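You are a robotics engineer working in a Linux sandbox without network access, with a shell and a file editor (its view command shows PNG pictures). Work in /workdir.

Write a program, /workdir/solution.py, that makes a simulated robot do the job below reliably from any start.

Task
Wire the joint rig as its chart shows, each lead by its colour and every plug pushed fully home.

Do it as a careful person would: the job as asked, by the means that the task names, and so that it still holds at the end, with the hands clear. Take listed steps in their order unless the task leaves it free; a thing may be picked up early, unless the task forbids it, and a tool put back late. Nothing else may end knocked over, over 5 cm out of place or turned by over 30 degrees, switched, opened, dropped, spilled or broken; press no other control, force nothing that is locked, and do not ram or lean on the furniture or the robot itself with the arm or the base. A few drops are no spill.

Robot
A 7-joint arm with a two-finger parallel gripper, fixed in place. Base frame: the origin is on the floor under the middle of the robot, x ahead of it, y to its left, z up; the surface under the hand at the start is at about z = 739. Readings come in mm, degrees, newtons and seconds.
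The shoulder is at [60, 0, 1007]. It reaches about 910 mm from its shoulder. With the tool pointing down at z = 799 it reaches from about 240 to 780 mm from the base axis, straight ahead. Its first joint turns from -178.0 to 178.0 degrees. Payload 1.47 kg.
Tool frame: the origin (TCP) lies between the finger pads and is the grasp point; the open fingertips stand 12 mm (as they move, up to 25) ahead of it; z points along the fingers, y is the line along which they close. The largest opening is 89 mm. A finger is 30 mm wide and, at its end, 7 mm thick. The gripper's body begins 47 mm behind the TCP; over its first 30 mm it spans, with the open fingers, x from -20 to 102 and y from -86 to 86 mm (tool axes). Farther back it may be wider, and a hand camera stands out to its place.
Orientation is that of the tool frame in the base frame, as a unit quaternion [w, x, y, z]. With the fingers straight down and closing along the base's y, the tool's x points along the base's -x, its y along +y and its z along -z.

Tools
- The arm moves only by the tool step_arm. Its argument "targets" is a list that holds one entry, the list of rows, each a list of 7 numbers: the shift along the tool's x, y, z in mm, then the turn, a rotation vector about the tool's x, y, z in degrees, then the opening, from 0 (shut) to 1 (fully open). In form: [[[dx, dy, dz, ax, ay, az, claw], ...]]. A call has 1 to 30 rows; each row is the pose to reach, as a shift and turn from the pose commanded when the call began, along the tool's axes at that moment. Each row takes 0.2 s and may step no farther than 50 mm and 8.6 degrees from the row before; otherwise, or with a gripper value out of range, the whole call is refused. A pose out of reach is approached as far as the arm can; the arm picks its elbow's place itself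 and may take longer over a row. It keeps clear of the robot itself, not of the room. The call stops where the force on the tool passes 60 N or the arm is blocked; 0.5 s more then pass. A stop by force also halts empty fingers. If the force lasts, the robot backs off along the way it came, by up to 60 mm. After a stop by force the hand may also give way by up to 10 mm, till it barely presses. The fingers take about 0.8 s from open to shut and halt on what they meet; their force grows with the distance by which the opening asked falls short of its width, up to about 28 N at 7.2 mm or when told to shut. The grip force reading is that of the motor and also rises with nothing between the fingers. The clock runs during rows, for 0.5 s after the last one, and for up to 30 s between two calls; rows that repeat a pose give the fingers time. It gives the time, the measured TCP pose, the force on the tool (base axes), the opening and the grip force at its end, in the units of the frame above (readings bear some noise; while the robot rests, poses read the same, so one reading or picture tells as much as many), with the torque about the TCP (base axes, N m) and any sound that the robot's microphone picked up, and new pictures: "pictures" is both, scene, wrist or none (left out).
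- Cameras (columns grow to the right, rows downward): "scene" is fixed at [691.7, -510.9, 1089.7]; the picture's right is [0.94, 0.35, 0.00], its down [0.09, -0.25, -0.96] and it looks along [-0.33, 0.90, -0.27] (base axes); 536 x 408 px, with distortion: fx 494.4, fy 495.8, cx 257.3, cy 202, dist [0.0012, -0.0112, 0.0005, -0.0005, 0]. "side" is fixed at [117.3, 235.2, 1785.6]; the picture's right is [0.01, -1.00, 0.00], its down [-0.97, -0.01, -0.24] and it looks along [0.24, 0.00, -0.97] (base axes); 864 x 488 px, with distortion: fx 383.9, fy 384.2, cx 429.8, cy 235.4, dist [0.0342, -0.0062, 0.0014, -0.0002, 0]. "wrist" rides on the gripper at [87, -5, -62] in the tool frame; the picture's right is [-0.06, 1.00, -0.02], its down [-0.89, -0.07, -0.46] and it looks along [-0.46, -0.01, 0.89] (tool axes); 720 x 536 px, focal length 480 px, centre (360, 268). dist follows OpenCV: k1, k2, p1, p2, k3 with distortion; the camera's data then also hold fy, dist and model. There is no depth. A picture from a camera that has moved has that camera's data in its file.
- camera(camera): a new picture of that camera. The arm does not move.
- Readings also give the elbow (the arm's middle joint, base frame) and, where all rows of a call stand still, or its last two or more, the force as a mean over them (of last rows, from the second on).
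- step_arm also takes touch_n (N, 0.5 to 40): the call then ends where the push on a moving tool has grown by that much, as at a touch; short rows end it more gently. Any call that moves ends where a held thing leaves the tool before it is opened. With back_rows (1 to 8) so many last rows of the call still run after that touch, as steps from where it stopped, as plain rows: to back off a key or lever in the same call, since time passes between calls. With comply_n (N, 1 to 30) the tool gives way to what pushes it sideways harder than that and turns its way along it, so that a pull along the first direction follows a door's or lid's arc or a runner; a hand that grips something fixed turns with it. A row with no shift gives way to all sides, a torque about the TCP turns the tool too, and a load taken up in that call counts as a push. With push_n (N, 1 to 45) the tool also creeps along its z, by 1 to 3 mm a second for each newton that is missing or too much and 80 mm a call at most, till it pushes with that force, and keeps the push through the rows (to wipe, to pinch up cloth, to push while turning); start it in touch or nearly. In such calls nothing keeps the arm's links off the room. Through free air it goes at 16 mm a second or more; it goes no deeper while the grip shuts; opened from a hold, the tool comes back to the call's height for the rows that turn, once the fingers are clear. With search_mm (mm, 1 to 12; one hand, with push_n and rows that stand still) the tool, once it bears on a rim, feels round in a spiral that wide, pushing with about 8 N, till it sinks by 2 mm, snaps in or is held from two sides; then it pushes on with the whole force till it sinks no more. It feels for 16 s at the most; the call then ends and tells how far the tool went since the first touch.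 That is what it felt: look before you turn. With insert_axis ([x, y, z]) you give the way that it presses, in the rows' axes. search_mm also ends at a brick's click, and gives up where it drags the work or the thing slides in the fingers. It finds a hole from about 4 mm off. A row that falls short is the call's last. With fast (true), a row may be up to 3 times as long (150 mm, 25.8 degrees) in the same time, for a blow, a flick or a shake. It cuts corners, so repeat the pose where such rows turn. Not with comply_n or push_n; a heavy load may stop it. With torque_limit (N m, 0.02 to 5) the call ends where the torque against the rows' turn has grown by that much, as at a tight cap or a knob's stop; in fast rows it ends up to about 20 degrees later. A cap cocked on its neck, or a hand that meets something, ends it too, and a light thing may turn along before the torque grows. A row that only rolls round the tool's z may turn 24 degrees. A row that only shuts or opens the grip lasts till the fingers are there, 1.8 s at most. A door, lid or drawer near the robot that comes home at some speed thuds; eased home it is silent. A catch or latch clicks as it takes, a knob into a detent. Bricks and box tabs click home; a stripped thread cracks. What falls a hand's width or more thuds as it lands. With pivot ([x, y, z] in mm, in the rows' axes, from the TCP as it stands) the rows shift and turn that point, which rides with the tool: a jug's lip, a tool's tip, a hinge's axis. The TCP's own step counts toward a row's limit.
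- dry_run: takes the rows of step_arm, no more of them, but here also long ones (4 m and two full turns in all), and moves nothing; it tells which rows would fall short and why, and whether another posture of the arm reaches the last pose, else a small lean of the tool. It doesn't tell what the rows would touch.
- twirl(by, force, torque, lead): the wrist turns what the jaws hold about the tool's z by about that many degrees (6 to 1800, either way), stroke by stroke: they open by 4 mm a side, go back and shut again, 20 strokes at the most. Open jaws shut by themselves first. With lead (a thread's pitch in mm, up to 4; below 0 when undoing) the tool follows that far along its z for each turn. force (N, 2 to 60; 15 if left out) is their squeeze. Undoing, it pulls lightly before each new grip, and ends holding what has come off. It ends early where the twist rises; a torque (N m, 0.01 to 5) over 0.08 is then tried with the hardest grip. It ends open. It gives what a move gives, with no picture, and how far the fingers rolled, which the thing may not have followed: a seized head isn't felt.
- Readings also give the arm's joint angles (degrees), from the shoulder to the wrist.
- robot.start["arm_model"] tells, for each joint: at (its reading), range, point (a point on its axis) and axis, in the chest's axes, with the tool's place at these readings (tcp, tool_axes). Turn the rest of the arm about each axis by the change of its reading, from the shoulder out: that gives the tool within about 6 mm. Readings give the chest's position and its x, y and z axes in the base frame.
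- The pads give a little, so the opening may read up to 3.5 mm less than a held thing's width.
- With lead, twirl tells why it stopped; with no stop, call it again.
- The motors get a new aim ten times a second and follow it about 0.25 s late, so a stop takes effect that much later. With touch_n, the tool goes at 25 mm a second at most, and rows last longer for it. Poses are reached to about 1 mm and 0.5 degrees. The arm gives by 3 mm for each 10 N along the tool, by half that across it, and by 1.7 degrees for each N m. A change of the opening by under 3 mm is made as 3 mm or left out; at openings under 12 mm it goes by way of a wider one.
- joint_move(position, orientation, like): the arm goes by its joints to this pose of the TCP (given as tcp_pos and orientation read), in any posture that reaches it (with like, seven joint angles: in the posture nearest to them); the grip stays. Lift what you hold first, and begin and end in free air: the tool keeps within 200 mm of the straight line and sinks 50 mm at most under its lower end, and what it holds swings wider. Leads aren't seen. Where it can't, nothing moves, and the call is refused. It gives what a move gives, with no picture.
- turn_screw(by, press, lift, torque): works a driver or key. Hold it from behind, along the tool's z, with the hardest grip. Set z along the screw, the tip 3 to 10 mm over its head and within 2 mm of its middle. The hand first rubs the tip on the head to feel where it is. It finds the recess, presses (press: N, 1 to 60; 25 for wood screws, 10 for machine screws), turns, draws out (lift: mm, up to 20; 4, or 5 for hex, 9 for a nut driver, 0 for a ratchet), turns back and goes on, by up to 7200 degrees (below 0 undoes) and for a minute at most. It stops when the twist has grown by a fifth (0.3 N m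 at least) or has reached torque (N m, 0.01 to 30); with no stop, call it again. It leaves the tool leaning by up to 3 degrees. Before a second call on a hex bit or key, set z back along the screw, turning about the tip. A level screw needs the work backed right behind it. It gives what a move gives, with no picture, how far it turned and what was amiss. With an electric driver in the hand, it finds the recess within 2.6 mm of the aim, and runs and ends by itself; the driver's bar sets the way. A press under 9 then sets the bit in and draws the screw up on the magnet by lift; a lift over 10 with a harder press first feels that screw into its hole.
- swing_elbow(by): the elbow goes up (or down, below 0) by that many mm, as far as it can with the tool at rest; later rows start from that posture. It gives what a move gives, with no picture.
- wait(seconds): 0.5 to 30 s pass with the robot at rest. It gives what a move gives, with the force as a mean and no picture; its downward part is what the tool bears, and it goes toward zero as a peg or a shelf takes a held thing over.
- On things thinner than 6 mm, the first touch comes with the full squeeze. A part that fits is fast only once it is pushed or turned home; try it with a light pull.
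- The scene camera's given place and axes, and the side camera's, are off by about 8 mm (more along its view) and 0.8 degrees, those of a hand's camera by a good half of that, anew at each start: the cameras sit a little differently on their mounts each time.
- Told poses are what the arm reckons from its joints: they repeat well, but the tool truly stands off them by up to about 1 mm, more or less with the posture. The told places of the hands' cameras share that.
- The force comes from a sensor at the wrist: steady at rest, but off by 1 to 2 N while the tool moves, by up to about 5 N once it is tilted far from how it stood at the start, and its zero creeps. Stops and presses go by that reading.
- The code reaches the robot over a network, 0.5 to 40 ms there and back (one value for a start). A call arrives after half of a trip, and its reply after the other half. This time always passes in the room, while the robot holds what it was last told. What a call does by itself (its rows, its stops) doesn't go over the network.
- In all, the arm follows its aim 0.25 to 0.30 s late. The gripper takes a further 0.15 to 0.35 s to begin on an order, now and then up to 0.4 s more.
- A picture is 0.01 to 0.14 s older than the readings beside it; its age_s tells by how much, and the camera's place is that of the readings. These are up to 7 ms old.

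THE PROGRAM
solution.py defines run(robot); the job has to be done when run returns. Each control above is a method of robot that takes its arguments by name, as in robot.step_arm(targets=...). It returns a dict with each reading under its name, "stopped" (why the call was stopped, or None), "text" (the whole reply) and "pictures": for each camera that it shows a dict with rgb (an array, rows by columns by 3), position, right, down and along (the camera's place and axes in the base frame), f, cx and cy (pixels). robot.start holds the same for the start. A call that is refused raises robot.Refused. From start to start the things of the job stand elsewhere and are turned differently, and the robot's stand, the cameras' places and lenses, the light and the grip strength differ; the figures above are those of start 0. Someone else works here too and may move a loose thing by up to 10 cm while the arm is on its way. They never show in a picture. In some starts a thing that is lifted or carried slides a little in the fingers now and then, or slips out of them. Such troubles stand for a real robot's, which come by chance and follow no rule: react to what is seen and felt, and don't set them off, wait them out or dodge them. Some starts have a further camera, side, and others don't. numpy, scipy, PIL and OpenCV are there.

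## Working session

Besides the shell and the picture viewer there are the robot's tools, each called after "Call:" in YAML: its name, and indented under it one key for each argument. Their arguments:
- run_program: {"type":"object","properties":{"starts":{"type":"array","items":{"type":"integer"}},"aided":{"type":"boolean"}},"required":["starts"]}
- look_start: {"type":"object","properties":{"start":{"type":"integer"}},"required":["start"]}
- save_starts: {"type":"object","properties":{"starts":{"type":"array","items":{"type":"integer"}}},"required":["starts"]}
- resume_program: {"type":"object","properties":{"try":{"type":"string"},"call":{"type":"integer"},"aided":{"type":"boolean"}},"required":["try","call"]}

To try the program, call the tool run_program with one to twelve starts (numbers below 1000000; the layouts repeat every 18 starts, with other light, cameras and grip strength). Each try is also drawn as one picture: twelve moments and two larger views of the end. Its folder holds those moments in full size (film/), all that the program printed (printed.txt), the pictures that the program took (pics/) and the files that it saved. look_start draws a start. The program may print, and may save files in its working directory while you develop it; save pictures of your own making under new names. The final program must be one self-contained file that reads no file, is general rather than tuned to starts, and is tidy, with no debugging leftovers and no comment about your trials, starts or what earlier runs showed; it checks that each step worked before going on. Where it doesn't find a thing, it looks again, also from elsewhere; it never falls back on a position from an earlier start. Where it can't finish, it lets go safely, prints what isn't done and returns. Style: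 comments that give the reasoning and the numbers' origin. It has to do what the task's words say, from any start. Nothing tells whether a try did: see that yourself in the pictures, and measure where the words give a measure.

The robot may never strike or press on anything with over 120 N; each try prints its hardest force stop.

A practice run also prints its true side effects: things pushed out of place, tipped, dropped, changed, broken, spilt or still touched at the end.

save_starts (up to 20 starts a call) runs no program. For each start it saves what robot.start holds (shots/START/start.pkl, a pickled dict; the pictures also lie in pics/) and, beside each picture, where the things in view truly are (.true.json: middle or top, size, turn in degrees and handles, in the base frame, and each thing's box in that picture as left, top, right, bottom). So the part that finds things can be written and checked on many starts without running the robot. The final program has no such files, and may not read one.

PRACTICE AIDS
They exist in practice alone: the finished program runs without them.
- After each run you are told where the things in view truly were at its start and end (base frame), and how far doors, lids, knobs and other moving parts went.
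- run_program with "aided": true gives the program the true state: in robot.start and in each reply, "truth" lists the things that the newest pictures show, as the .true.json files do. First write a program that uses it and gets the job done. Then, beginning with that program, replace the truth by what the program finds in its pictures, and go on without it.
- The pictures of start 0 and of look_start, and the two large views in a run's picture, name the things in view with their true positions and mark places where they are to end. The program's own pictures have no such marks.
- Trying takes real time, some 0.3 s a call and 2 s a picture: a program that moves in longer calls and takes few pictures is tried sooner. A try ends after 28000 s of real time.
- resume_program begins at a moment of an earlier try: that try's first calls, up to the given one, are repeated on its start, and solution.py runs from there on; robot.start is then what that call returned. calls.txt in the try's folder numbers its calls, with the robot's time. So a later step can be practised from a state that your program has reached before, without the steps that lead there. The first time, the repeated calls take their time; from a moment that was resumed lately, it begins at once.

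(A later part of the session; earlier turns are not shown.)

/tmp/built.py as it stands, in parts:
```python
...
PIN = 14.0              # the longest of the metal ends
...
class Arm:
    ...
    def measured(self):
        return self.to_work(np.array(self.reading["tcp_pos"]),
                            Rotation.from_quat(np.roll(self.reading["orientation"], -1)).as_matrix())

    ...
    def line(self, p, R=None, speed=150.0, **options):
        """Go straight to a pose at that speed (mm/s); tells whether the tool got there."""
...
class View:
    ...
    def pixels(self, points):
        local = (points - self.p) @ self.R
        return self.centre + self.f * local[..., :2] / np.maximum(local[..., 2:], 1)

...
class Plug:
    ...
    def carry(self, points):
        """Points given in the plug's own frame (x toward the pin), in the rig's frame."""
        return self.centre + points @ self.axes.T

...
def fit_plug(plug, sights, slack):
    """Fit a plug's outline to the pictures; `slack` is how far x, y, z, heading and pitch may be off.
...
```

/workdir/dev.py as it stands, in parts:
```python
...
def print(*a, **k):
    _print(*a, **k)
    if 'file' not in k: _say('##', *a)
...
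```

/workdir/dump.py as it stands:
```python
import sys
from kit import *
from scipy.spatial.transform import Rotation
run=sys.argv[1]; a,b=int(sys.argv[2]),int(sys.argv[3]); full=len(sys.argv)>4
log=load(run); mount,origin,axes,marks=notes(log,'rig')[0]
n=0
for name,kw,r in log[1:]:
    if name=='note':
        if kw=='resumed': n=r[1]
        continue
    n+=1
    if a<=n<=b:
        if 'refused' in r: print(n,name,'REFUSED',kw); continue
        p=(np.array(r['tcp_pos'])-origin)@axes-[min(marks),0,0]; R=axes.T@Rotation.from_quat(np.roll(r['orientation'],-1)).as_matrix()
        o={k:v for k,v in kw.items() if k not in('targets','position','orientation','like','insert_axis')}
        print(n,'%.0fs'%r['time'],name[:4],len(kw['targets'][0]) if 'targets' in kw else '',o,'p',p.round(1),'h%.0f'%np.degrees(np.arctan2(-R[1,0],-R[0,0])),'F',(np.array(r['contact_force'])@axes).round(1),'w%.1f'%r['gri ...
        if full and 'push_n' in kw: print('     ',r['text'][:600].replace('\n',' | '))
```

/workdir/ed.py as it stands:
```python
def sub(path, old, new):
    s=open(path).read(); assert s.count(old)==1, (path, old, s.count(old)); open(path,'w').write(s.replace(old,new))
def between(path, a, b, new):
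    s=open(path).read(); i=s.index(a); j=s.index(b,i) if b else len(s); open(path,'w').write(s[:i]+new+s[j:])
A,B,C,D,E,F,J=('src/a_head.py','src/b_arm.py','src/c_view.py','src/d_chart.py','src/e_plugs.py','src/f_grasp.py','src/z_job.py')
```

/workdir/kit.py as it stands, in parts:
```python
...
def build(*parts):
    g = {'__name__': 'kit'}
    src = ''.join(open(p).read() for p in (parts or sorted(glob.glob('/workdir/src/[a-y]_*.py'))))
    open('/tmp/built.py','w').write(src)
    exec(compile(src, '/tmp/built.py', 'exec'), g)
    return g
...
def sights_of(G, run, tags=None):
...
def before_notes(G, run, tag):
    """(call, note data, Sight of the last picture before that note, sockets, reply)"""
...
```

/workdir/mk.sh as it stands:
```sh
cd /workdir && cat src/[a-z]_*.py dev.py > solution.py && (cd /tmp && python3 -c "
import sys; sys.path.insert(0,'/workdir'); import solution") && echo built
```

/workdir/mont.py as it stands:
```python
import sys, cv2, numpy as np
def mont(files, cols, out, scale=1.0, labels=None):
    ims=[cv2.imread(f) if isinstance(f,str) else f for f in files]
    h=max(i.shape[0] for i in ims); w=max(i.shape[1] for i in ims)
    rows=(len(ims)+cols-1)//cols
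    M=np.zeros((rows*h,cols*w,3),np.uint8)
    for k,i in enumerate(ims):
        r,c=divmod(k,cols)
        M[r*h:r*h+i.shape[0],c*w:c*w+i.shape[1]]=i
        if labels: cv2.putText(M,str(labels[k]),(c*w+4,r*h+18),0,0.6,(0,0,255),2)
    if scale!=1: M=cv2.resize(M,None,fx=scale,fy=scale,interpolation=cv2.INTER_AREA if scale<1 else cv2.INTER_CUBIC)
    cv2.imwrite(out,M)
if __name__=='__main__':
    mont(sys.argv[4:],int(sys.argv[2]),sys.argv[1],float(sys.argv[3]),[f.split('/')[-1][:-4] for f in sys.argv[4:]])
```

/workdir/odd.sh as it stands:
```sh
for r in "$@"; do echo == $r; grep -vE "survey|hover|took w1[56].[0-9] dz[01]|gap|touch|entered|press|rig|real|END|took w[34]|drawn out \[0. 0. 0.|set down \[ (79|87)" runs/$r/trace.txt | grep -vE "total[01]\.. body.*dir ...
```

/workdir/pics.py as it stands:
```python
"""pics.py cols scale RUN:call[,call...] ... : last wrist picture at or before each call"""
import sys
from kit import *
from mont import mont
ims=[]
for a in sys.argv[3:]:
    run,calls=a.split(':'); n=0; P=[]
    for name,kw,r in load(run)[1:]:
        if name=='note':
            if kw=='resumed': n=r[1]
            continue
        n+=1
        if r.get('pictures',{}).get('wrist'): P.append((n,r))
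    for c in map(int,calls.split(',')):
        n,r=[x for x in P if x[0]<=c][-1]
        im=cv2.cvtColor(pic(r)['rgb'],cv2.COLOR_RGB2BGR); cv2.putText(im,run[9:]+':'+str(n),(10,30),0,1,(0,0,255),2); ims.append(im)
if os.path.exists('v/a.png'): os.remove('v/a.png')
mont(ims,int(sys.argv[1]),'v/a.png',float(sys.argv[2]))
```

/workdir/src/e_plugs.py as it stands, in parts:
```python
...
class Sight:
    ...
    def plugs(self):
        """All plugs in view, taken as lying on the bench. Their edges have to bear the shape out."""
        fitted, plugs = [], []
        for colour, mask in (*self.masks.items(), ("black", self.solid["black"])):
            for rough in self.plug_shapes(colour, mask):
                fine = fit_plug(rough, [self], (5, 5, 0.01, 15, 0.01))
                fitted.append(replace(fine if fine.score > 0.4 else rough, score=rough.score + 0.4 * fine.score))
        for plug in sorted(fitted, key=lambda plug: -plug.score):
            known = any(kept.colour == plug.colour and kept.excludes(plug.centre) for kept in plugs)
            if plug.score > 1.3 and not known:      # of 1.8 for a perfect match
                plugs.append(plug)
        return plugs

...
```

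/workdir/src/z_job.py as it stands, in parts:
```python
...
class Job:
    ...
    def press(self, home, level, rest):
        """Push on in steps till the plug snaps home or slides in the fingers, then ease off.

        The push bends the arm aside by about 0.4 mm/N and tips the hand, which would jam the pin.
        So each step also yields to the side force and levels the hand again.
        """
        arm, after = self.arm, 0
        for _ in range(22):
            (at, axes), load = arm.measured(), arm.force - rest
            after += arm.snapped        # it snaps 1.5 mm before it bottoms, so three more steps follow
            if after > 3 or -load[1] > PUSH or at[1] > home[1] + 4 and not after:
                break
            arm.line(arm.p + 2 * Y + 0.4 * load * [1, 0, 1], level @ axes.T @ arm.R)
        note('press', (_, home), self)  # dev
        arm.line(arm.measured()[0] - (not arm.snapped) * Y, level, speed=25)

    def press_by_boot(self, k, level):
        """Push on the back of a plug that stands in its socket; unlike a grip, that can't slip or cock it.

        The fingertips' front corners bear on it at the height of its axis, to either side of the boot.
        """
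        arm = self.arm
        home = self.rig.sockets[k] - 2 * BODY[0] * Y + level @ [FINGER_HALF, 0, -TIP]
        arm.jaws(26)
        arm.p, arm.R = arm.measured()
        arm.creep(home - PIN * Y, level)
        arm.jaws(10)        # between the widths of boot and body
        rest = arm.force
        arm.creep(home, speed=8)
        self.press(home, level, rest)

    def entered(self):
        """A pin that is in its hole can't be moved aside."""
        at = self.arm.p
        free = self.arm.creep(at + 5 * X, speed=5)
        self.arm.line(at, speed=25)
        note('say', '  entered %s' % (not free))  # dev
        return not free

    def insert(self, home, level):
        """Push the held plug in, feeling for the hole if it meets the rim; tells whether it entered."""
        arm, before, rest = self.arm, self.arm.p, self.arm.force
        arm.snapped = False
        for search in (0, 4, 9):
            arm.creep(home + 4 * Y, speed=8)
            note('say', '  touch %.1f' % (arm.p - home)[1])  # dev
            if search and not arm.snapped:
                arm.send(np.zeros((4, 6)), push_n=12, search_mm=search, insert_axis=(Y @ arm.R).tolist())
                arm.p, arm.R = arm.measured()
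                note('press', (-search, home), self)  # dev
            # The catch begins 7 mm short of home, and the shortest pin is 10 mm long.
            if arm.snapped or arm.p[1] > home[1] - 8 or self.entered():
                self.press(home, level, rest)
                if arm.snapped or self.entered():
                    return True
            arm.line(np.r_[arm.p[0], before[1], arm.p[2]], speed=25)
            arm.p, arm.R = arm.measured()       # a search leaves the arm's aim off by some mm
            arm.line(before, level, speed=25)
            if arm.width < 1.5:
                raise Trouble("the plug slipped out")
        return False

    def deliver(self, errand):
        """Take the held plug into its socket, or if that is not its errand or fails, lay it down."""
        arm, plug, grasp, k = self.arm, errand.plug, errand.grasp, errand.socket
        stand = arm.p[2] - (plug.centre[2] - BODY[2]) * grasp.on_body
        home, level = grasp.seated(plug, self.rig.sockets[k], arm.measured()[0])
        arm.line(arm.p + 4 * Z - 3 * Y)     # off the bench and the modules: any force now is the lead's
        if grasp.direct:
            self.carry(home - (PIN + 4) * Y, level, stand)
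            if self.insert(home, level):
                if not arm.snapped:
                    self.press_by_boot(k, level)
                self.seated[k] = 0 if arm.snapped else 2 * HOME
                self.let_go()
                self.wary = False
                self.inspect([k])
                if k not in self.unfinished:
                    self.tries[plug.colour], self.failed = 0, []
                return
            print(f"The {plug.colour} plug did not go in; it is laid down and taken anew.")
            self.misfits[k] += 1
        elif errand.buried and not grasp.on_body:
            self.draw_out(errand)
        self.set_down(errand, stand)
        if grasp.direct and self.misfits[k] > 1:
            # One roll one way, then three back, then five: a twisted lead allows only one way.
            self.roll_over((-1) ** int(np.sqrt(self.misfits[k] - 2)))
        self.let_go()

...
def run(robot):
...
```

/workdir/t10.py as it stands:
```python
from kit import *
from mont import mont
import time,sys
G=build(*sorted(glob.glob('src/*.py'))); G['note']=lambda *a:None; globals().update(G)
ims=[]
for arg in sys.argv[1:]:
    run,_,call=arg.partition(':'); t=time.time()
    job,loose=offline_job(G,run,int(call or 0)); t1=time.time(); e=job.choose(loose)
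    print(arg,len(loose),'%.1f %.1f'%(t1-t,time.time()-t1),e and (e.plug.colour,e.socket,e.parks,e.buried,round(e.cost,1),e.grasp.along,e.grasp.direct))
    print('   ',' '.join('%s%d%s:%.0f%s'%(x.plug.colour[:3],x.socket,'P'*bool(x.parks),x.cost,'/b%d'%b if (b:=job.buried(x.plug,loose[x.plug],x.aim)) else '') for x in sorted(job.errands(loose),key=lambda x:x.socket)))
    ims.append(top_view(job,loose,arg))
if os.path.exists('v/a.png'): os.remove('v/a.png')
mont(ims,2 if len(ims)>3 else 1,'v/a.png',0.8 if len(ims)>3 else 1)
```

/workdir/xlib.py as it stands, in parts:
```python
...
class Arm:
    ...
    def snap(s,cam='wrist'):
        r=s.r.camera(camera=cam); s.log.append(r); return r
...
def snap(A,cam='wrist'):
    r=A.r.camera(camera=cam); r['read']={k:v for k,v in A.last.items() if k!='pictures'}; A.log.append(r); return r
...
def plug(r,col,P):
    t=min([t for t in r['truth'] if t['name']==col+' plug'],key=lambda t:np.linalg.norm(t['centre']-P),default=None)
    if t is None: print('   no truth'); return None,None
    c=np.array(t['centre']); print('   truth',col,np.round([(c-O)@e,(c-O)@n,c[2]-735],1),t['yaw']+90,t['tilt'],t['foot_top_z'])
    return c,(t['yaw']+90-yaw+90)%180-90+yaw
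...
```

```bash
cd /workdir && python3 dump.py 028_start31340 85 97 | cut -c1-170; python3 - <<'EOF'
from kit import *
for ver in ('old/src_v3','src'):
    G=build(*sorted(glob.glob('/workdir/'+ver+'/[a-y]_*.py')))
    for n,r,s,sockets in before_notes(G,'028_start31340','hover'):
        if n in (82,116):
            print(ver,n,[(p.colour,(p.centre-sockets[0]*[1,0,0]).round(1),round(float(p.score),2)) for p in s.plugs if p.colour==r[0]['colour']])
        if n>116: break
EOF
python3 pics.py 2 1 028_start31340:82,116
```

```text
85 148s step 1 {} p [326.7 -69.   27.5] h96 F [0.1 0.2 0.3] w16.0  
86 149s step 2 {} p [327.1 -72.2  31.8] h96 F [-0.1 -0.   0.2] w16.0  
87 151s step 7 {'touch_n': 5.0} p [327.1 -72.5  59.2] h96 F [ 0.1  0.2 -0.2] w16.0  
88 153s step 5 {'touch_n': 5.0} p [338.7 -58.9  59.1] h90 F [ 0.3 -0.3 -0.1] w16.0  
89 154s step 4 {'touch_n': 5.0} p [338.9 -45.6  59.1] h90 F [-0.1  0.1  0.1] w16.0  
90 158s step 15 {'touch_n': 5.0} p [338.6 -25.9  59.9] h90 F [-0.2 -1.  -0.2] w16.0  stopped in row 15: the force on the tool changed b
91 159s step 2 {} p [338.5 -25.9  59.9] h90 F [ 0.5 -4.   1.3] w16.0  
92 160s step 2 {} p [338.6 -24.9  59.7] h90 F [ 0.8 -7.5  2.8] w16.0  
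93 161s step 2 {} p [338.6 -24.2  59.8] h90 F [ 1.  -9.6  2.5] w16.0  
94 162s step 2 {} p [338.7 -21.3  59.8] h90 F [ 0.2 -6.2 -0.4] w16.0  
95 163s step 3 {} p [338.6 -21.4  59.7] h90 F [ 0.7  1.7 -1. ] w16.0 snap 
96 164s step 1 {} p [338.7 -22.6  59.5] h90 F [ 0.4 -0.2  0.2] w26.0  
97 166s step 6 {'touch_n': 5.0} p [338.  -22.1  81.7] h90 F [ 0.2 -0.4 -0.2] w26.0  
old/src_v3 82 [('blue', array([325.5, -57.7,   8. ]), 1.55)]
old/src_v3 116 [('black', array([  1.5, -92.8,   8. ]), 1.66)]
src 82 [('blue', array([325.5, -57.6,   8. ]), 1.57)]
src 116 [('black', array([  1.5, -92.8,   8. ]), 1.76), ('black', array([ 53.4, -42.4,   8. ]), 1.59)]
```

View /workdir/v/a.png

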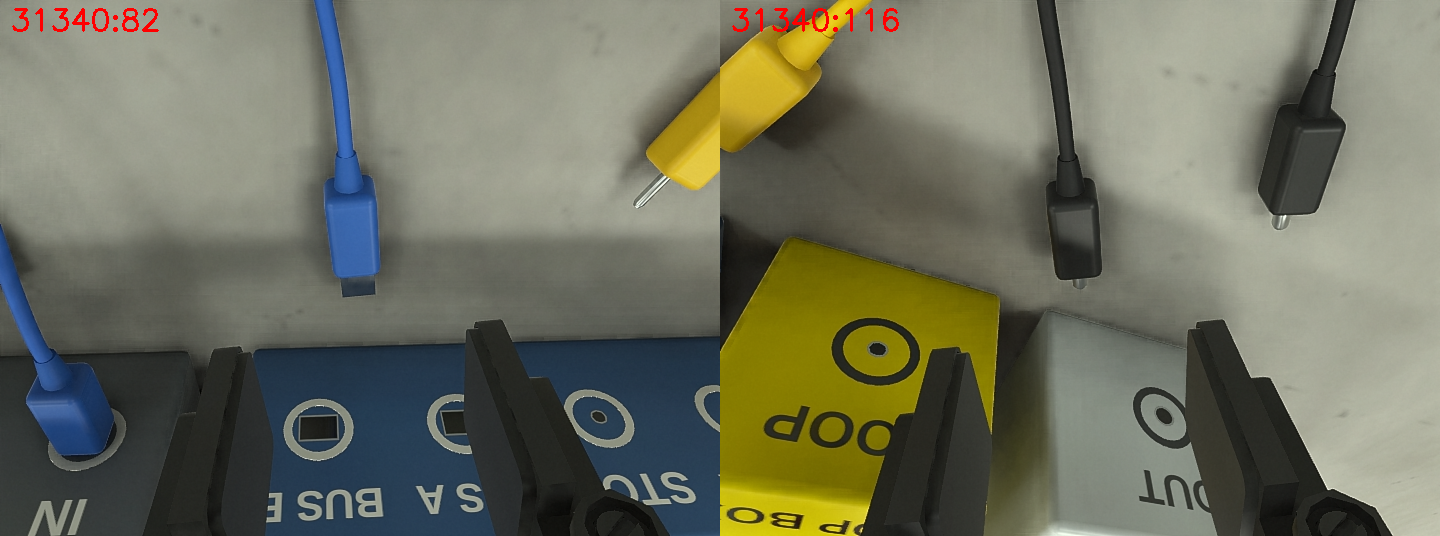

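```bash
cd /workdir && python3 - <<'EOF'
from ed import *
sub(E,'''                fine = fit_plug(rough, [self], (5, 5, 0.01, 15, 0.01))
''','''                # A pin that mirrors a module of the same colour draws the patch forward by half its length.
                fine = max((fit_plug(replace(rough, centre=rough.carry(-back * X)), [self], (5, 5, 0.01, 15, 0.01))
                            for back in (0, PIN / 2)), key=lambda plug: plug.score)
''')
sub(J,'''        So each step also yields to the side force and levels the hand again.
        """''','''        So each step also yields to the side force and levels the hand again.
        Tells whether the push went on past a snap.
        """''')
sub(J,'''        arm.line(arm.measured()[0] - (not arm.snapped) * Y, level, speed=25)
''','''        arm.line(arm.measured()[0] - (not arm.snapped) * Y, level, speed=25)
        return after > 0
''')
sub(J,'''    def insert(self, home, level):''','''    def insert(self, k, home, level):''')
sub(J,'''                self.press(home, level, rest)
                if arm.snapped or self.entered():
                    return True
''','''                if self.press(home, level, rest):
                    return True
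                if arm.snapped or self.entered():
                    self.press_by_boot(k, level)
                    return True
''')
sub(J,'''            if self.insert(home, level):
                if not arm.snapped:
                    self.press_by_boot(k, level)
''','''            if self.insert(k, home, level):
''')
EOF
cat > t17.py <<'EOF'
"""error of plug fits in hover pictures"""
import sys
from kit import *
from multiprocessing import Pool
def work(run):
    out=[]
    for ver in ('old/src_v3','src'):
        G=build(*sorted(glob.glob('/workdir/'+ver+'/[a-y]_*.py'))); E=[]
        for s in sights_of(G,run,{'hover'}):
            for c,at,h in s.T:
                px=s.view.pixels(at)
                if at[2]<10 and 100<px[0]<620 and 100<px[1]<350:
                    d=[(p.centre-at)@p.axes for p in s.plugs if p.colour==c and np.linalg.norm(p.centre-at)<15]
                    E.append((run[9:],s.i,c,np.linalg.norm(d[0][:2]).round(1).item() if d else 99))
        out.append(E)
    return out
R=list(Pool(2).imap(work,[a.replace('runs/','') for a in sys.argv[1:]]))
for v in (0,1):
    E=[e for r in R for e in r[v]]; print(len(E),np.percentile([e[3] for e in E],(50,90)),[e for e in E if e[3]>2.5])
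EOF
python3 t17.py runs/020_start* runs/021_start*; python3 - <<'EOF'
from kit import *
G=build()
for n,r,s,sockets in before_notes(G,'028_start31340','hover'):
    if n==82: print([(p.colour,(p.centre-sockets[0]*[1,0,0]).round(1),round(float(p.score),2)) for p in s.plugs]); break
EOF
sh odd.sh $(ls runs | grep ^028) | grep -v "set down\|PARK" | cut -c1-150
```

```text
266 [0.7 1.6] [('0', 51, 'blue', 8.3), ('1', 574, 'yellow', 2.7), ('1', 620, 'yellow', 2.6), ('2', 487, 'yellow', 14.5), ('6', 217, 'yellow', 99), ('6', 217, 'yellow', 99), ('5409', 51, 'black', 99), ('5409', 140, 'black', 99)]
266 [0.7 1.5] [('1', 574, 'yellow', 2.7), ('1', 620, 'yellow', 2.6), ('2', 487, 'yellow', 14.5), ('6', 217, 'yellow', 99), ('6', 217, 'yellow', 99)]
[('blue', array([326.4, -65.5,   8. ]), 1.64)]
== 028_start30006
 245 462s took w16.1 dz4.7
 489 901s choice orange (730.8 -134.9) h37 s1.75 c0.00 -> 8 total4.7 body38 h37 t8 o27 f1 side-1 cost4.7 direct
 499 924s took w16.1 dz4.4
== 028_start30673
 359 702s choice blue (237.1 -113.8) h98 s1.66 c0.00 -> 5 BURIED74 total8.2 CABLE179 h161 t0 o18 f1 side1 cost5.8 RELOCATE
 383 765s choice yellow (186.8 -114.0) h141 s1.73 c0.00 -> 1 total9.5 body38 h141 t8 o27 f1 side-1 cost0.0 direct
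 469 936s choice blue (362.0 -72.0) h23 s1.53 c0.05 -> 5 BURIED74 total35.5 CABLE169 h104 t0 o18 f1 side-1 cost5.5 RELOCATE
 537 1075s choice blue (426.5 -92.2) h81 s1.64 c0.00 -> 5 total7.2 CABLE79 h84 t0 o18 f1 side-1 cost4.2 RELOCATE
 564 1137s choice blue (330.9 -111.3) h96 s1.75 c0.00 -> 5 total4.5 body38 h96 t8 o27 f1 side-1 cost0.0 direct
== 028_start31340
== 028_start32007
 76 128s ## REFUSED 76 joint_move it found no way there; nothing moved
 77 128s ## REFUSED 77 joint_move it found no way there; nothing moved
 78 128s ## REFUSED 78 joint_move it found no way there; nothing moved
 168 328s choice green (462.9 -136.9) h104 s1.63 c0.00 -> 10 total2.6 body47 h104 t8 o27 f1 side1 cost2.6 direct
 214 422s took w15.8 dz3.5
 397 766s choice yellow (176.8 -54.2) h87 s1.74 c0.00 -> 1 total11.0 body38 h87 t8 o27 f1 side-1 cost0.0 direct
== 028_start32674
 439 851s choice black (169.3 -170.6) h71 s1.57 c0.08 -> 2 BURIED46 total5.5 CABLE79 h83 t0 o18 f1 side-1 cost4.0 RELOCATE
== 028_start33344
 73 128s choice blue (394.8 -77.4) h80 s1.60 c0.00 -> 5 total4.5 CABLE89 h74 t0 o18 f1 side-1 cost4.5 RELOCATE
 195 360s choice yellow (251.5 -63.3) h97 s1.72 c0.00 -> 3 total3.6 body38 h97 t16 o27 f1 side-1 cost2.9 direct
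 225 430s choice yellow (296.9 -107.8) h82 s1.74 c0.00 -> 3 total2.2 body38 h82 t8 o27 f1 side-1 cost0.0 direct
 526 1010s choice black (128.4 -174.1) h26 s1.71 c0.00 -> 2 total11.0 body38 h26 t8 o27 f1 side-1 cost0.0 direct
 566 1079s choice yellow (205.2 -36.3) h71 s1.74 c0.05 -> 1 total6.5 CABLE169 h101 t0 o18 f1 side-1 cost6.5 RELOCATE
 590 1137s choice yellow (159.2 -67.0) h90 s1.75 c0.00 -> 1 BURIED89 total9.0 CABLE144 h93 t0 o18 f1 side-1 cost4.5 RELOCATE
 615 1199s choice yellow (118.6 -105.0) h88 s1.75 c0.00 -> 1 total3.0 body38 h88 t8 o27 f1 side-1 cost0.0 direct
```

```bash
cd /workdir && sh mk.sh && python3 -c "print([(40014+18*41*k+l) for k,l in enumerate((5,7,8,9,10,16))], 40014%18)"
```

```text
built
[40019, 40759, 41498, 42237, 42976, 43720] 0
```

Call:
run_program:
  starts: [40019,40759,41498,42237,42976,43720]

```text
start 40019: the program ran to its end; ended at 899 s after 527 calls; force stops 0; side effects: none; picture: runs/029_start40019/film.png
truly, at the start (base frame, mm): black lead middle [193.0, 495.0, 738.0]; black plug middle [164.0, 623.0, 741.0], turned -7.0 degrees; black plug middle [269.0, 600.0, 741.0], turned -15.0 degrees; yellow lead middle [267.0, 416.0, 738.0]; yellow plug middle [333.0, 538.0, 741.0], turned -27.0 degrees; yellow plug middle [368.0, 464.0, 741.0], turned -31.0 degrees; blue lead middle [286.0, 444.0, 736.0]; blue plug middle [387.0, 523.0, 741.0], turned -72.0 degrees; blue plug middle [414.0, 443.0, 741.0], turned -71.0 degrees; orange lead middle [462.0, 141.0, 736.0]; orange plug middle [439.0, 291.0, 741.0], turned -8.0 degrees; orange plug middle [602.0, 187.0, 741.0], turned -55.0 degrees; green lead middle [560.0, 239.0, 736.0]; green plug middle [626.0, 340.0, 741.0], turned -51.0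 degrees; green plug middle [651.0, 317.0, 741.0], turned -21.0 degrees
truly, at the end (base frame, mm): black lead middle [194.0, 601.0, 753.0]; black plug middle [203.0, 744.0, 773.0], turned -42.0 degrees; black plug middle [337.0, 622.0, 773.0], turned -42.0 degrees; yellow lead middle [242.0, 553.0, 754.0]; yellow plug middle [278.0, 678.0, 773.0], turned -42.0 degrees; yellow plug middle [377.0, 588.0, 773.0], turned -42.0 degrees; blue lead middle [404.0, 402.0, 754.0]; blue plug middle [453.0, 518.0, 773.0], turned -42.0 degrees; blue plug middle [513.0, 464.0, 773.0], turned -42.0 degrees; orange lead middle [503.0, 312.0, 754.0]; orange plug middle [553.0, 427.0, 773.0], turned -42.0 degrees; orange plug middle [613.0, 373.0, 773.0], turned -42.0 degrees; green lead middle [596.0, 228.0, 754.0]; green plug middle [653.0, 336.0, 773.0], turned -42.0 degrees; green plug middle [712.0, 282.0, 773.0], turned -42.0 degrees
Trouble with the black lead: the cable is no longer where it was.
END gaps 0:-0.5 1:0.0 2:-0.2 3:-0.2 5:0.0 6:-0.2 7:0.0 8:0.0 9:-0.2 10:-0.2
real 1181 s, cpu 61 s, calls 527

start 40759: the program ran to its end; ended at 944 s after 514 calls; force stops 0; side effects: none; picture: runs/029_start40759/film.png
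truly, at the start (base frame, mm): black lead middle [47.0, 574.0, 740.0]; black plug middle [15.0, 703.0, 745.0], turned 6.0 degrees; black plug middle [156.0, 662.0, 745.0], turned -40.0 degrees; yellow lead middle [72.0, 463.0, 741.0]; yellow plug middle [178.0, 548.0, 745.0], turned -66.0 degrees; yellow plug middle [192.0, 471.0, 745.0], turned -63.0 degrees; blue lead middle [165.0, 455.0, 740.0]; blue plug middle [243.0, 557.0, 745.0], turned -57.0 degrees; blue plug middle [289.0, 487.0, 745.0], turned -57.0 degrees; orange lead middle [496.0, 124.0, 740.0]; orange plug middle [485.0, 249.0, 745.0], turned -9.0 degrees; orange plug middle [528.0, 240.0, 745.0], turned 2.0 degrees; green lead middle [408.0, 254.0, 740.0]; green plug middle [424.0, 373.0, 745.0], turned -21.0 degrees; green plug middle [534.0, 326.0, 745.0], turned -48.0 degrees
truly, at the end (base frame, mm): black lead middle [70.0, 633.0, 757.0]; black plug middle [81.0, 775.0, 777.0], turned -43.0 degrees; black plug middle [213.0, 650.0, 777.0], turned -43.0 degrees; yellow lead middle [124.0, 575.0, 757.0]; yellow plug middle [155.0, 708.0, 777.0], turned -43.0 degrees; yellow plug middle [253.0, 616.0, 776.0], turned -44.0 degrees; blue lead middle [277.0, 428.0, 757.0]; blue plug middle [328.0, 544.0, 776.0], turned -43.0 degrees; blue plug middle [386.0, 489.0, 777.0], turned -43.0 degrees; orange lead middle [371.0, 340.0, 757.0]; orange plug middle [426.0, 452.0, 777.0], turned -43.0 degrees; orange plug middle [484.0, 397.0, 777.0], turned -43.0 degrees; green lead middle [464.0, 256.0, 756.0]; green plug middle [524.0, 360.0, 777.0], turned -44.0 degrees; green plug middle [583.0, 304.0, 776.0], turned -43.0 degrees
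END gaps 0:-0.8 1:-0.5 2:-0.5 3:0.0 5:0.0 6:-0.5 7:-0.2 8:-0.5 9:-0.8 10:-0.8
real 1242 s, cpu 59 s, calls 514

start 41498: the program ran to its end; ended at 1675 s after 873 calls; force stops 0; side effects: none; picture: runs/029_start41498/film.png
truly, at the start (base frame, mm): black lead middle [-60.0, 509.0, 745.0]; black plug middle [56.0, 531.0, 749.0], turned -102.0 degrees; black plug middle [59.0, 496.0, 749.0], turned -73.0 degrees; yellow lead middle [146.0, 428.0, 745.0]; yellow plug middle [215.0, 531.0, 749.0], turned -48.0 degrees; yellow plug middle [237.0, 507.0, 749.0], turned -33.0 degrees; blue lead middle [267.0, 306.0, 745.0]; blue plug middle [341.0, 405.0, 749.0], turned -50.0 degrees; blue plug middle [350.0, 388.0, 749.0], turned -31.0 degrees; orange lead middle [391.0, 170.0, 745.0]; orange plug middle [521.0, 204.0, 749.0], turned -93.0 degrees; orange plug middle [504.0, 122.0, 749.0], turned -92.0 degrees; green lead middle [311.0, 184.0, 746.0]; green plug middle [363.0, 305.0, 749.0], turned -37.0 degrees; green plug middle [384.0, 265.0, 749.0], turned -2.0 degrees
truly, at the end (base frame, mm): black lead middle [72.0, 554.0, 762.0]; black plug middle [69.0, 699.0, 781.0], turned -38.0 degrees; black plug middle [210.0, 586.0, 781.0], turned -41.0 degrees; yellow lead middle [118.0, 517.0, 767.0]; yellow plug middle [148.0, 639.0, 781.0], turned 6.0 degrees; yellow plug middle [253.0, 555.0, 781.0], turned -39.0 degrees; blue lead middle [292.0, 372.0, 762.0]; blue plug middle [334.0, 490.0, 781.0], turned -39.0 degrees; blue plug middle [397.0, 440.0, 781.0], turned -39.0 degrees; orange lead middle [395.0, 289.0, 761.0]; orange plug middle [439.0, 406.0, 781.0], turned -39.0 degrees; orange plug middle [502.0, 356.0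, 781.0], turned -39.0 degrees; green lead middle [495.0, 210.0, 762.0]; green plug middle [545.0, 322.0, 781.0], turned -39.0 degrees; green plug middle [608.0, 272.0, 781.0], turned -39.0 degrees
Trouble with the yellow lead: something held the hand back.
END gaps 0:-0.2 1:-0.2 2:-0.2 3:-0.2 5:-0.2 6:-0.5 7:0.0 8:0.0 9:-0.5 10:-0.5
real 2187 s, cpu 108 s, calls 873

start 42237: the program ran to its end; ended at 928 s after 510 calls; force stops 0; side effects: none; picture: runs/029_start42237/film.png
truly, at the start (base frame, mm): black lead middle [273.0, 447.0, 753.0]; black plug middle [339.0, 553.0, 758.0], turned -47.0 degrees; black plug middle [392.0, 492.0, 758.0], turned -59.0 degrees; yellow lead middle [404.0, 312.0, 753.0]; yellow plug middle [332.0, 424.0, 758.0], turned 24.0 degrees; yellow plug middle [452.0, 439.0, 758.0], turned -5.0 degrees; blue lead middle [369.0, 280.0, 755.0]; blue plug middle [474.0, 357.0, 758.0], turned -87.0 degrees; blue plug middle [499.0, 255.0, 758.0], turned -75.0 degrees; orange lead middle [614.0, -54.0, 753.0]; orange plug middle [578.0, 86.0, 758.0], turned 1.0 degrees; orange plug middle [744.0, 17.0, 758.0], turned -44.0 degrees; green lead middle [560.0, 203.0, 753.0]; green plug middle [607.0, 318.0, 758.0], turned -59.0 degrees; green plug middle [655.0, 277.0, 758.0], turned -51.0 degrees
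truly, at the end (base frame, mm): black lead middle [283.0, 483.0, 770.0]; black plug middle [293.0, 626.0, 790.0], turned -43.0 degrees; black plug middle [426.0, 502.0, 790.0], turned -43.0 degrees; yellow lead middle [337.0, 428.0, 770.0]; yellow plug middle [368.0, 560.0, 790.0], turned -43.0 degrees; yellow plug middle [466.0, 469.0, 790.0], turned -43.0 degrees; blue lead middle [496.0, 277.0, 770.0]; blue plug middle [542.0, 397.0, 790.0], turned -43.0 degrees; blue plug middle [600.0, 343.0, 790.0], turned -43.0 degrees; orange lead middle [587.0, 193.0, 771.0]; orange plug middle [640.0, 306.0, 790.0], turned -43.0 degrees; orange plug middle [699.0, 251.0, 790.0], turned -43.0 degrees; green lead middle [710.0, 85.0, 771.0]; green plug middle [739.0, 214.0, 790.0], turned -43.0 degrees; green plug middle [798.0, 159.0, 790.0], turned -43.0 degrees
END gaps 0:-0.2 1:-0.2 2:-0.5 3:-0.2 5:-0.5 6:0.0 7:0.0 8:-0.2 9:-0.5 10:-0.5
real 1240 s, cpu 69 s, calls 510

start 42976: the program ran to its end; ended at 891 s after 495 calls; force stops 0; side effects: none; picture: runs/029_start42976/film.png
truly, at the start (base frame, mm): black lead middle [55.0, 615.0, 751.0]; black plug middle [36.0, 754.0, 755.0], turned -14.0 degrees; black plug middle [167.0, 693.0, 755.0], turned -31.0 degrees; yellow lead middle [271.0, 450.0, 751.0]; yellow plug middle [234.0, 578.0, 755.0], turned 22.0 degrees; yellow plug middle [340.0, 556.0, 755.0], turned -14.0 degrees; blue lead middle [302.0, 313.0, 751.0]; blue plug middle [326.0, 439.0, 755.0], turned -30.0 degrees; blue plug middle [399.0, 398.0, 755.0], turned -30.0 degrees; orange lead middle [509.0, 186.0, 751.0]; orange plug middle [620.0, 266.0, 755.0], turned -78.0 degrees; orange plug middle [635.0, 136.0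, 755.0], turned -96.0 degrees; green lead middle [289.0, 214.0, 750.0]; green plug middle [397.0, 270.0, 755.0], turned -59.0 degrees; green plug middle [409.0, 229.0, 755.0], turned -67.0 degrees
truly, at the end (base frame, mm): black lead middle [132.0, 613.0, 768.0]; black plug middle [140.0, 756.0, 787.0], turned -42.0 degrees; black plug middle [274.0, 634.0, 787.0], turned -43.0 degrees; yellow lead middle [183.0, 562.0, 767.0]; yellow plug middle [215.0, 691.0, 787.0], turned -42.0 degrees; yellow plug middle [315.0, 601.0, 787.0], turned -42.0 degrees; blue lead middle [342.0, 414.0, 768.0]; blue plug middle [391.0, 530.0, 787.0], turned -42.0 degrees; blue plug middle [450.0, 477.0, 787.0], turned -42.0 degrees; orange lead middle [446.0, 321.0, 767.0]; orange plug middle [490.0, 440.0, 787.0], turned -42.0 degrees; orange plug middle [550.0, 386.0, 787.0], turned -42.0 degrees; green lead middle [534.0, 241.0, 767.0]; green plug middle [590.0, 349.0, 787.0], turned -42.0 degrees; green plug middle [650.0, 295.0, 787.0], turned -43.0 degrees
END gaps 0:0.0 1:0.0 2:0.0 3:0.0 5:0.0 6:0.0 7:0.0 8:0.0 9:-0.2 10:-0.2
real 1143 s, cpu 57 s, calls 495

start 43720: the program ran to its end; ended at 1079 s after 601 calls; force stops 0; side effects: none; picture: runs/029_start43720/film.png
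truly, at the start (base frame, mm): black lead middle [60.0, 505.0, 742.0]; black plug middle [127.0, 631.0, 746.0], turned -58.0 degrees; black plug middle [191.0, 498.0, 746.0], turned -53.0 degrees; yellow lead middle [270.0, 334.0, 748.0]; yellow plug middle [291.0, 457.0, 746.0], turned -27.0 degrees; yellow plug middle [366.0, 419.0, 746.0], turned -27.0 degrees; blue lead middle [191.0, 311.0, 742.0]; blue plug middle [219.0, 429.0, 746.0], turned -31.0 degrees; blue plug middle [302.0, 391.0, 746.0], turned -41.0 degrees; orange lead middle [495.0, 15.0, 742.0]; orange plug middle [607.0, 77.0, 746.0], turned -81.0 degrees; orange plug middle [614.0, 20.0, 746.0], turned -64.0 degrees; green lead middle [388.0, 237.0, 742.0]; green plug middle [424.0, 366.0, 746.0], turned -36.0 degrees; green plug middle [484.0, 310.0, 746.0], turned -25.0 degrees
truly, at the end (base frame, mm): black lead middle [160.0, 510.0, 759.0]; black plug middle [179.0, 651.0, 778.0], turned -46.0 degrees; black plug middle [305.0, 520.0, 778.0], turned -46.0 degrees; yellow lead middle [209.0, 457.0, 764.0]; yellow plug middle [250.0, 581.0, 778.0], turned -46.0 degrees; yellow plug middle [343.0, 484.0, 778.0], turned -46.0 degrees; blue lead middle [353.0, 301.0, 759.0]; blue plug middle [415.0, 409.0, 778.0], turned -46.0 degrees; blue plug middle [470.0, 351.0, 778.0], turned -47.0 degrees; orange lead middle [449.0, 201.0, 759.0]; orange plug middle [507.0, 312.0, 778.0], turned -46.0 degrees; orange plug middle [563.0, 254.0, 778.0], turned -46.0 degrees; green lead middle [542.0, 104.0, 759.0]; green plug middle [601.0, 215.0, 778.0], turned -46.0 degrees; green plug middle [657.0, 157.0, 778.0], turned -46.0 degrees
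END gaps 0:-0.2 1:0.0 2:0.0 3:0.0 5:0.0 6:0.0 7:0.0 8:0.0 9:-0.2 10:0.0
real 1452 s, cpu 64 s, calls 601
```

```bash
cd /workdir && grep "choice\|set down\|Trouble\|drawn\|hooked\|heard" runs/029_start41498/trace.txt | sed 's/ 8.0)/)/; s/p-\?0 //; s/  */ /g' | cut -c1-150; grep -h heard runs/029_*/printed.txt; python3 t10.py 029_start41498:480 029_start41498:600 029_start41498:700 029_start41498:780 | cut -c1-150 | tail -8
```

```text
 37 60s choice black (90.5 -152.8) h26 s1.72 c0.00 -> 0 total0.0 body38 h26 t8 o27 f1 side-1 cost0.0 direct
 79 132s choice blue (395.3 -77.3) h80 s1.66 c0.00 -> 5 total4.5 CABLE89 h74 t0 o18 f1 side-1 cost4.5 RELOCATE
 89 156s set down [ 338. -177. 25.] h90
 102 190s choice blue (415.4 -85.5) h99 s1.75 c0.00 -> 6 total1.5 body38 h99 t8 o27 f1 side1 cost0.0 direct
 150 277s choice blue (309.1 -84.5) h116 s1.72 c0.00 -> 5 total0.0 body38 h116 t8 o27 f1 side1 cost0.0 direct
 202 364s choice yellow (251.8 -63.8) h99 s1.74 c0.01 -> 3 total4.4 body42 h99 t16 o27 f1 side-1 cost3.7 direct
 219 400s set down [ 294. -165. 25.] h90
 232 431s choice yellow (298.3 -110.7) h81 s1.72 c0.00 -> 3 total2.2 body38 h81 t8 o27 f1 side-1 cost0.0 direct
 276 502s choice orange (695.7 -195.2) h37 s1.71 c0.00 -> 8 PARK total5.8 body38 h37 t8 o27 f1 side1 cost0.0 RELOCATE
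 291 542s set down [ 878. -132. 27.] h90
 313 586s choice orange (695.3 -94.9) h113 s1.73 c0.00 -> 7 PARK total5.0 body38 h113 t8 o27 f1 side1 cost0.0 RELOCATE
 327 617s set down [ 798. -132. 27.] h90
 348 659s choice green (546.9 -155.9) h143 s1.60 c0.00 -> 10 total0.0 body38 h143 t8 o27 f1 side1 cost0.0 direct
 400 749s choice green (483.5 -144.0) h146 s1.64 c0.00 -> 9 total0.0 body38 h146 t8 o27 f1 side1 cost0.0 direct
 450 838s choice orange (798.1 -120.6) h87 s1.73 c0.00 -> 7 total0.0 body38 h87 t8 o27 f1 side1 cost0.0 direct
 503 935s choice orange (749.4 -134.6) h30 s1.75 c0.00 -> 8 total0.0 body38 h30 t8 o27 f1 side-1 cost0.0 direct
 547 1011s choice black (124.6 -175.6) h26 s1.72 c0.00 -> 2 total11.0 body38 h26 t8 o27 f1 side-1 cost0.0 direct
 588 1099s choice yellow (207.6 -39.9) h70 s1.76 c0.05 -> 1 total6.5 CABLE169 h100 t0 o18 f1 side-1 cost6.5 RELOCATE
 599 1124s set down [ 148. -213. 25.] h105
 612 1157s choice yellow (167.5 -65.1) h92 s1.63 c0.09 -> 1 BURIED46 total8.5 CABLE139 h86 t0 o18 f1 side-1 cost5.5 RELOCATE
 621 1177s drawn out [0. 0. 0.]
 624 1183s set down [ 124. -225. 25.] h105
 637 1216s choice yellow (149.4 -85.0) h96 s1.73 c0.00 -> 1 total8.5 CABLE129 h102 t0 o18 f1 side-1 cost5.5 RELOCATE
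 648 1241s set down [ 100. -237. 25.] h90
 661 1272s choice yellow (138.8 -232.5) h243 s1.75 c0.00 -> 1 total7.5 body38 h243 t8 o27 f1 side1 cost3.0 RELOCATE
 674 1303s set down [ 90. -143. 27.] h135
 695 1345s choice yellow (86.2 -157.2) h190 s1.76 c0.00 -> 1 total10.6 body38 h190 t8 o22 f1 side1 cost4.6 RELOCATE
 714 1387s ## Trouble with the yellow lead: something held the hand back.
 739 1435s choice yellow (96.2 -161.8) h200 s1.76 c0.00 -> 1 total14.2 body38 h200 t8 o27 f1 side1 cost6.7 RELOCATE
 753 1465s set down [ 90. -119. 30.] h135
 775 1508s choice yellow (94.0 -107.4) h169 s1.72 c0.00 -> 1 total12.0 body38 h169 t8 o27 f1 side1 cost3.0 RELOCATE
 788 1538s set down [ 88. -129. 27.] h120
 810 1574s choice yellow (107.7 -130.0) h139 s1.65 c0.00 -> 1 total10.5 body38 h139 t8 o27 f1 side-1 cost0.0 direct
029_start41498:480 3 2.4 0.5 ('orange', 8, np.False_, np.float64(0.0), np.float64(0.0), np.float64(38.0), True)
    yel1:11 bla2:11 ora8:0
029_start41498:600 1 3.1 0.6 ('yellow', 1, np.False_, np.float64(46.0), np.float64(7.0), np.float64(139.0), np.False_)
    yel1:0/b46
029_start41498:700 1 3.1 0.4 ('yellow', 1, np.False_, np.float64(0.0), np.float64(6.7), np.float64(38.0), False)
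    yel1:0
029_start41498:780 1 3.0 0.6 ('yellow', 1, np.False_, np.float64(0.0), np.float64(0.0), np.float64(38.0), True)
    yel1:0
```

View /workdir/v/a.png

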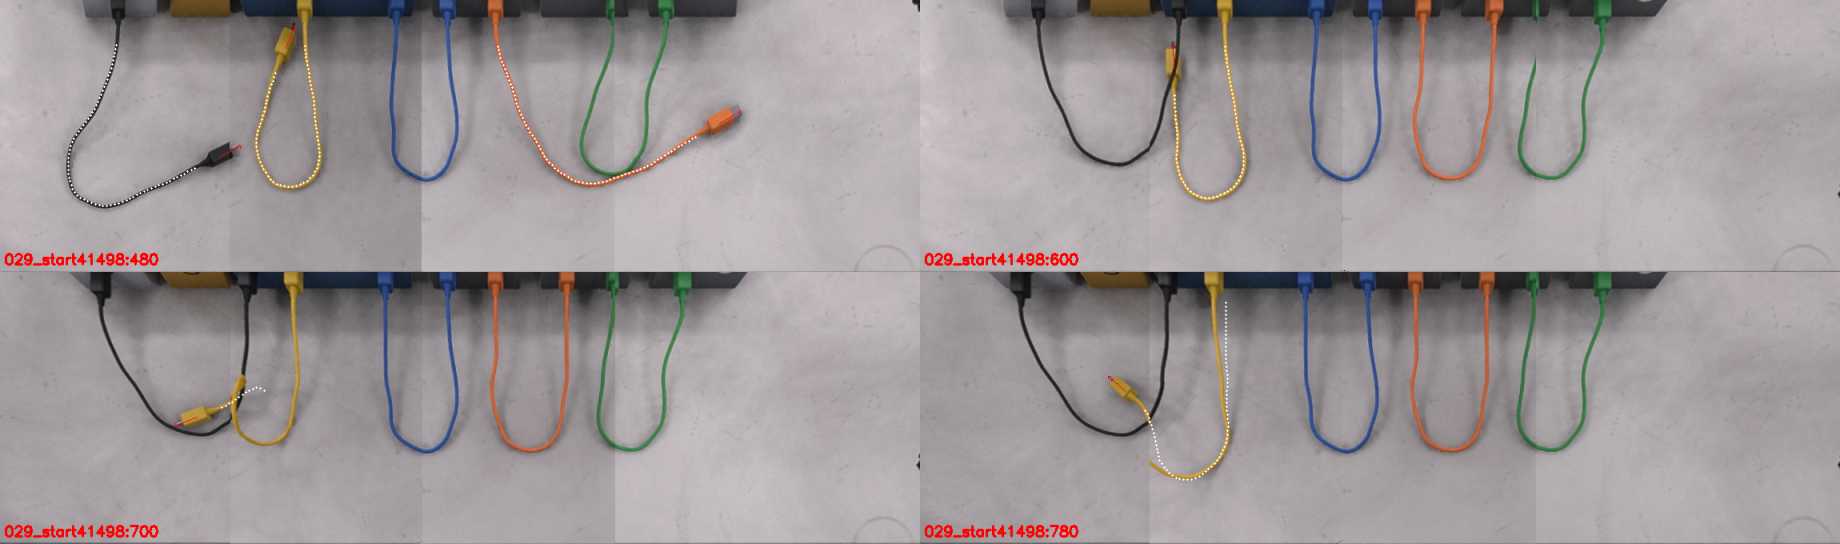

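```bash
cd /workdir && awk '$1>=661 && $1<=812' runs/029_start41498/trace.txt | grep -v "survey\|gap" | sed 's/ 8.0)/)/; s/p-\?0 //; s/  */ /g' | cut -c1-150; python3 dump.py 029_start41498 706 715 | cut -c1-150
```

```text
 661 1272s choice yellow (138.8 -232.5) h243 s1.75 c0.00 -> 1 total7.5 body38 h243 t8 o27 f1 side1 cost3.0 RELOCATE
 667 1286s hover yellow (138.1 -232.7) h243 s1.75 c0.00 body38 h243 t8 o27 f1 side1 cost3.4 RELOCATE
 670 1293s took w15.9 dz0.0
 674 1303s set down [ 90. -143. 27.] h135
 695 1345s choice yellow (86.2 -157.2) h190 s1.76 c0.00 -> 1 total10.6 body38 h190 t8 o22 f1 side1 cost4.6 RELOCATE
 701 1361s hover yellow (86.6 -157.3) h190 s1.74 c0.00 CABLE99 h223 t0 o18 f1 side1 cost7.6 RELOCATE
 708 1377s took w4.1 dz0.0
 714 1387s ## Trouble with the yellow lead: something held the hand back.
 739 1435s choice yellow (96.2 -161.8) h200 s1.76 c0.00 -> 1 total14.2 body38 h200 t8 o27 f1 side1 cost6.7 RELOCATE
 745 1450s hover yellow (96.2 -162.0) h201 s1.77 c0.00 body38 h201 t8 o27 f1 side1 cost7.4 RELOCATE
 749 1458s took w16.5 dz2.8
 753 1465s set down [ 90. -119. 30.] h135
 775 1508s choice yellow (94.0 -107.4) h169 s1.72 c0.00 -> 1 total12.0 body38 h169 t8 o27 f1 side1 cost3.0 RELOCATE
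 781 1524s hover yellow (95.0 -108.0 10.3) h168 p-8 s0.91 c0.00 body38 h168 t-0 o27 f1 side1 cost3.0 RELOCATE
 784 1531s took w15.9 dz0.0
 788 1538s set down [ 88. -129. 27.] h120
 810 1574s choice yellow (107.7 -130.0) h139 s1.65 c0.00 -> 1 total10.5 body38 h139 t8 o27 f1 side-1 cost0.0 direct
706 1372s step 2 {} p [ 154.7 -140.8   80. ] h-137 F [ 0.5 -0.1 -0.2] w17.7  
707 1376s step 15 {'touch_n': 3} p [ 153.9 -140.8   25. ] h-137 F [ 0.4 -0.  -0.2] w17.7  
708 1377s step 1 {} p [ 153.9 -140.5   25.2] h-137 F [0.7 0.9 0.1] w4.1  
709 1378s step 2 {} p [ 154.3 -143.    30. ] h-137 F [0.9 2.5 0.2] w4.1  
710 1381s step 12 {'touch_n': 9.0} p [ 155.  -143.    80.1] h-137 F [ 1.2  3.4 -2. ] w4.1  
711 1382s step 22 {'touch_n': 9.0} p [ 152.3 -143.2   81.6] h-145 F [ 1.4  4.5 -1.7] w4.1  stopped in row 4: the force on the tool changed by
712 1383s step 3 {'touch_n': 10.0} p [ 154.5 -144.7   79.5] h-137 F [ 0.8  2.5 -1.3] w4.1  
713 1384s step 2 {'touch_n': 10.0} p [ 154.4 -144.6   79.5] h-137 F [ 0.6  2.6 -1.4] w4.1  
714 1387s step 12 {'touch_n': 10.0} p [ 154.4 -145.1   29.6] h-137 F [1.  3.5 0.7] w4.1  
715 1388s step 2 {'touch_n': 3} p [ 154.4 -145.1   29.6] h-137 F [1.1 3.4 0.7] w4.1  
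```

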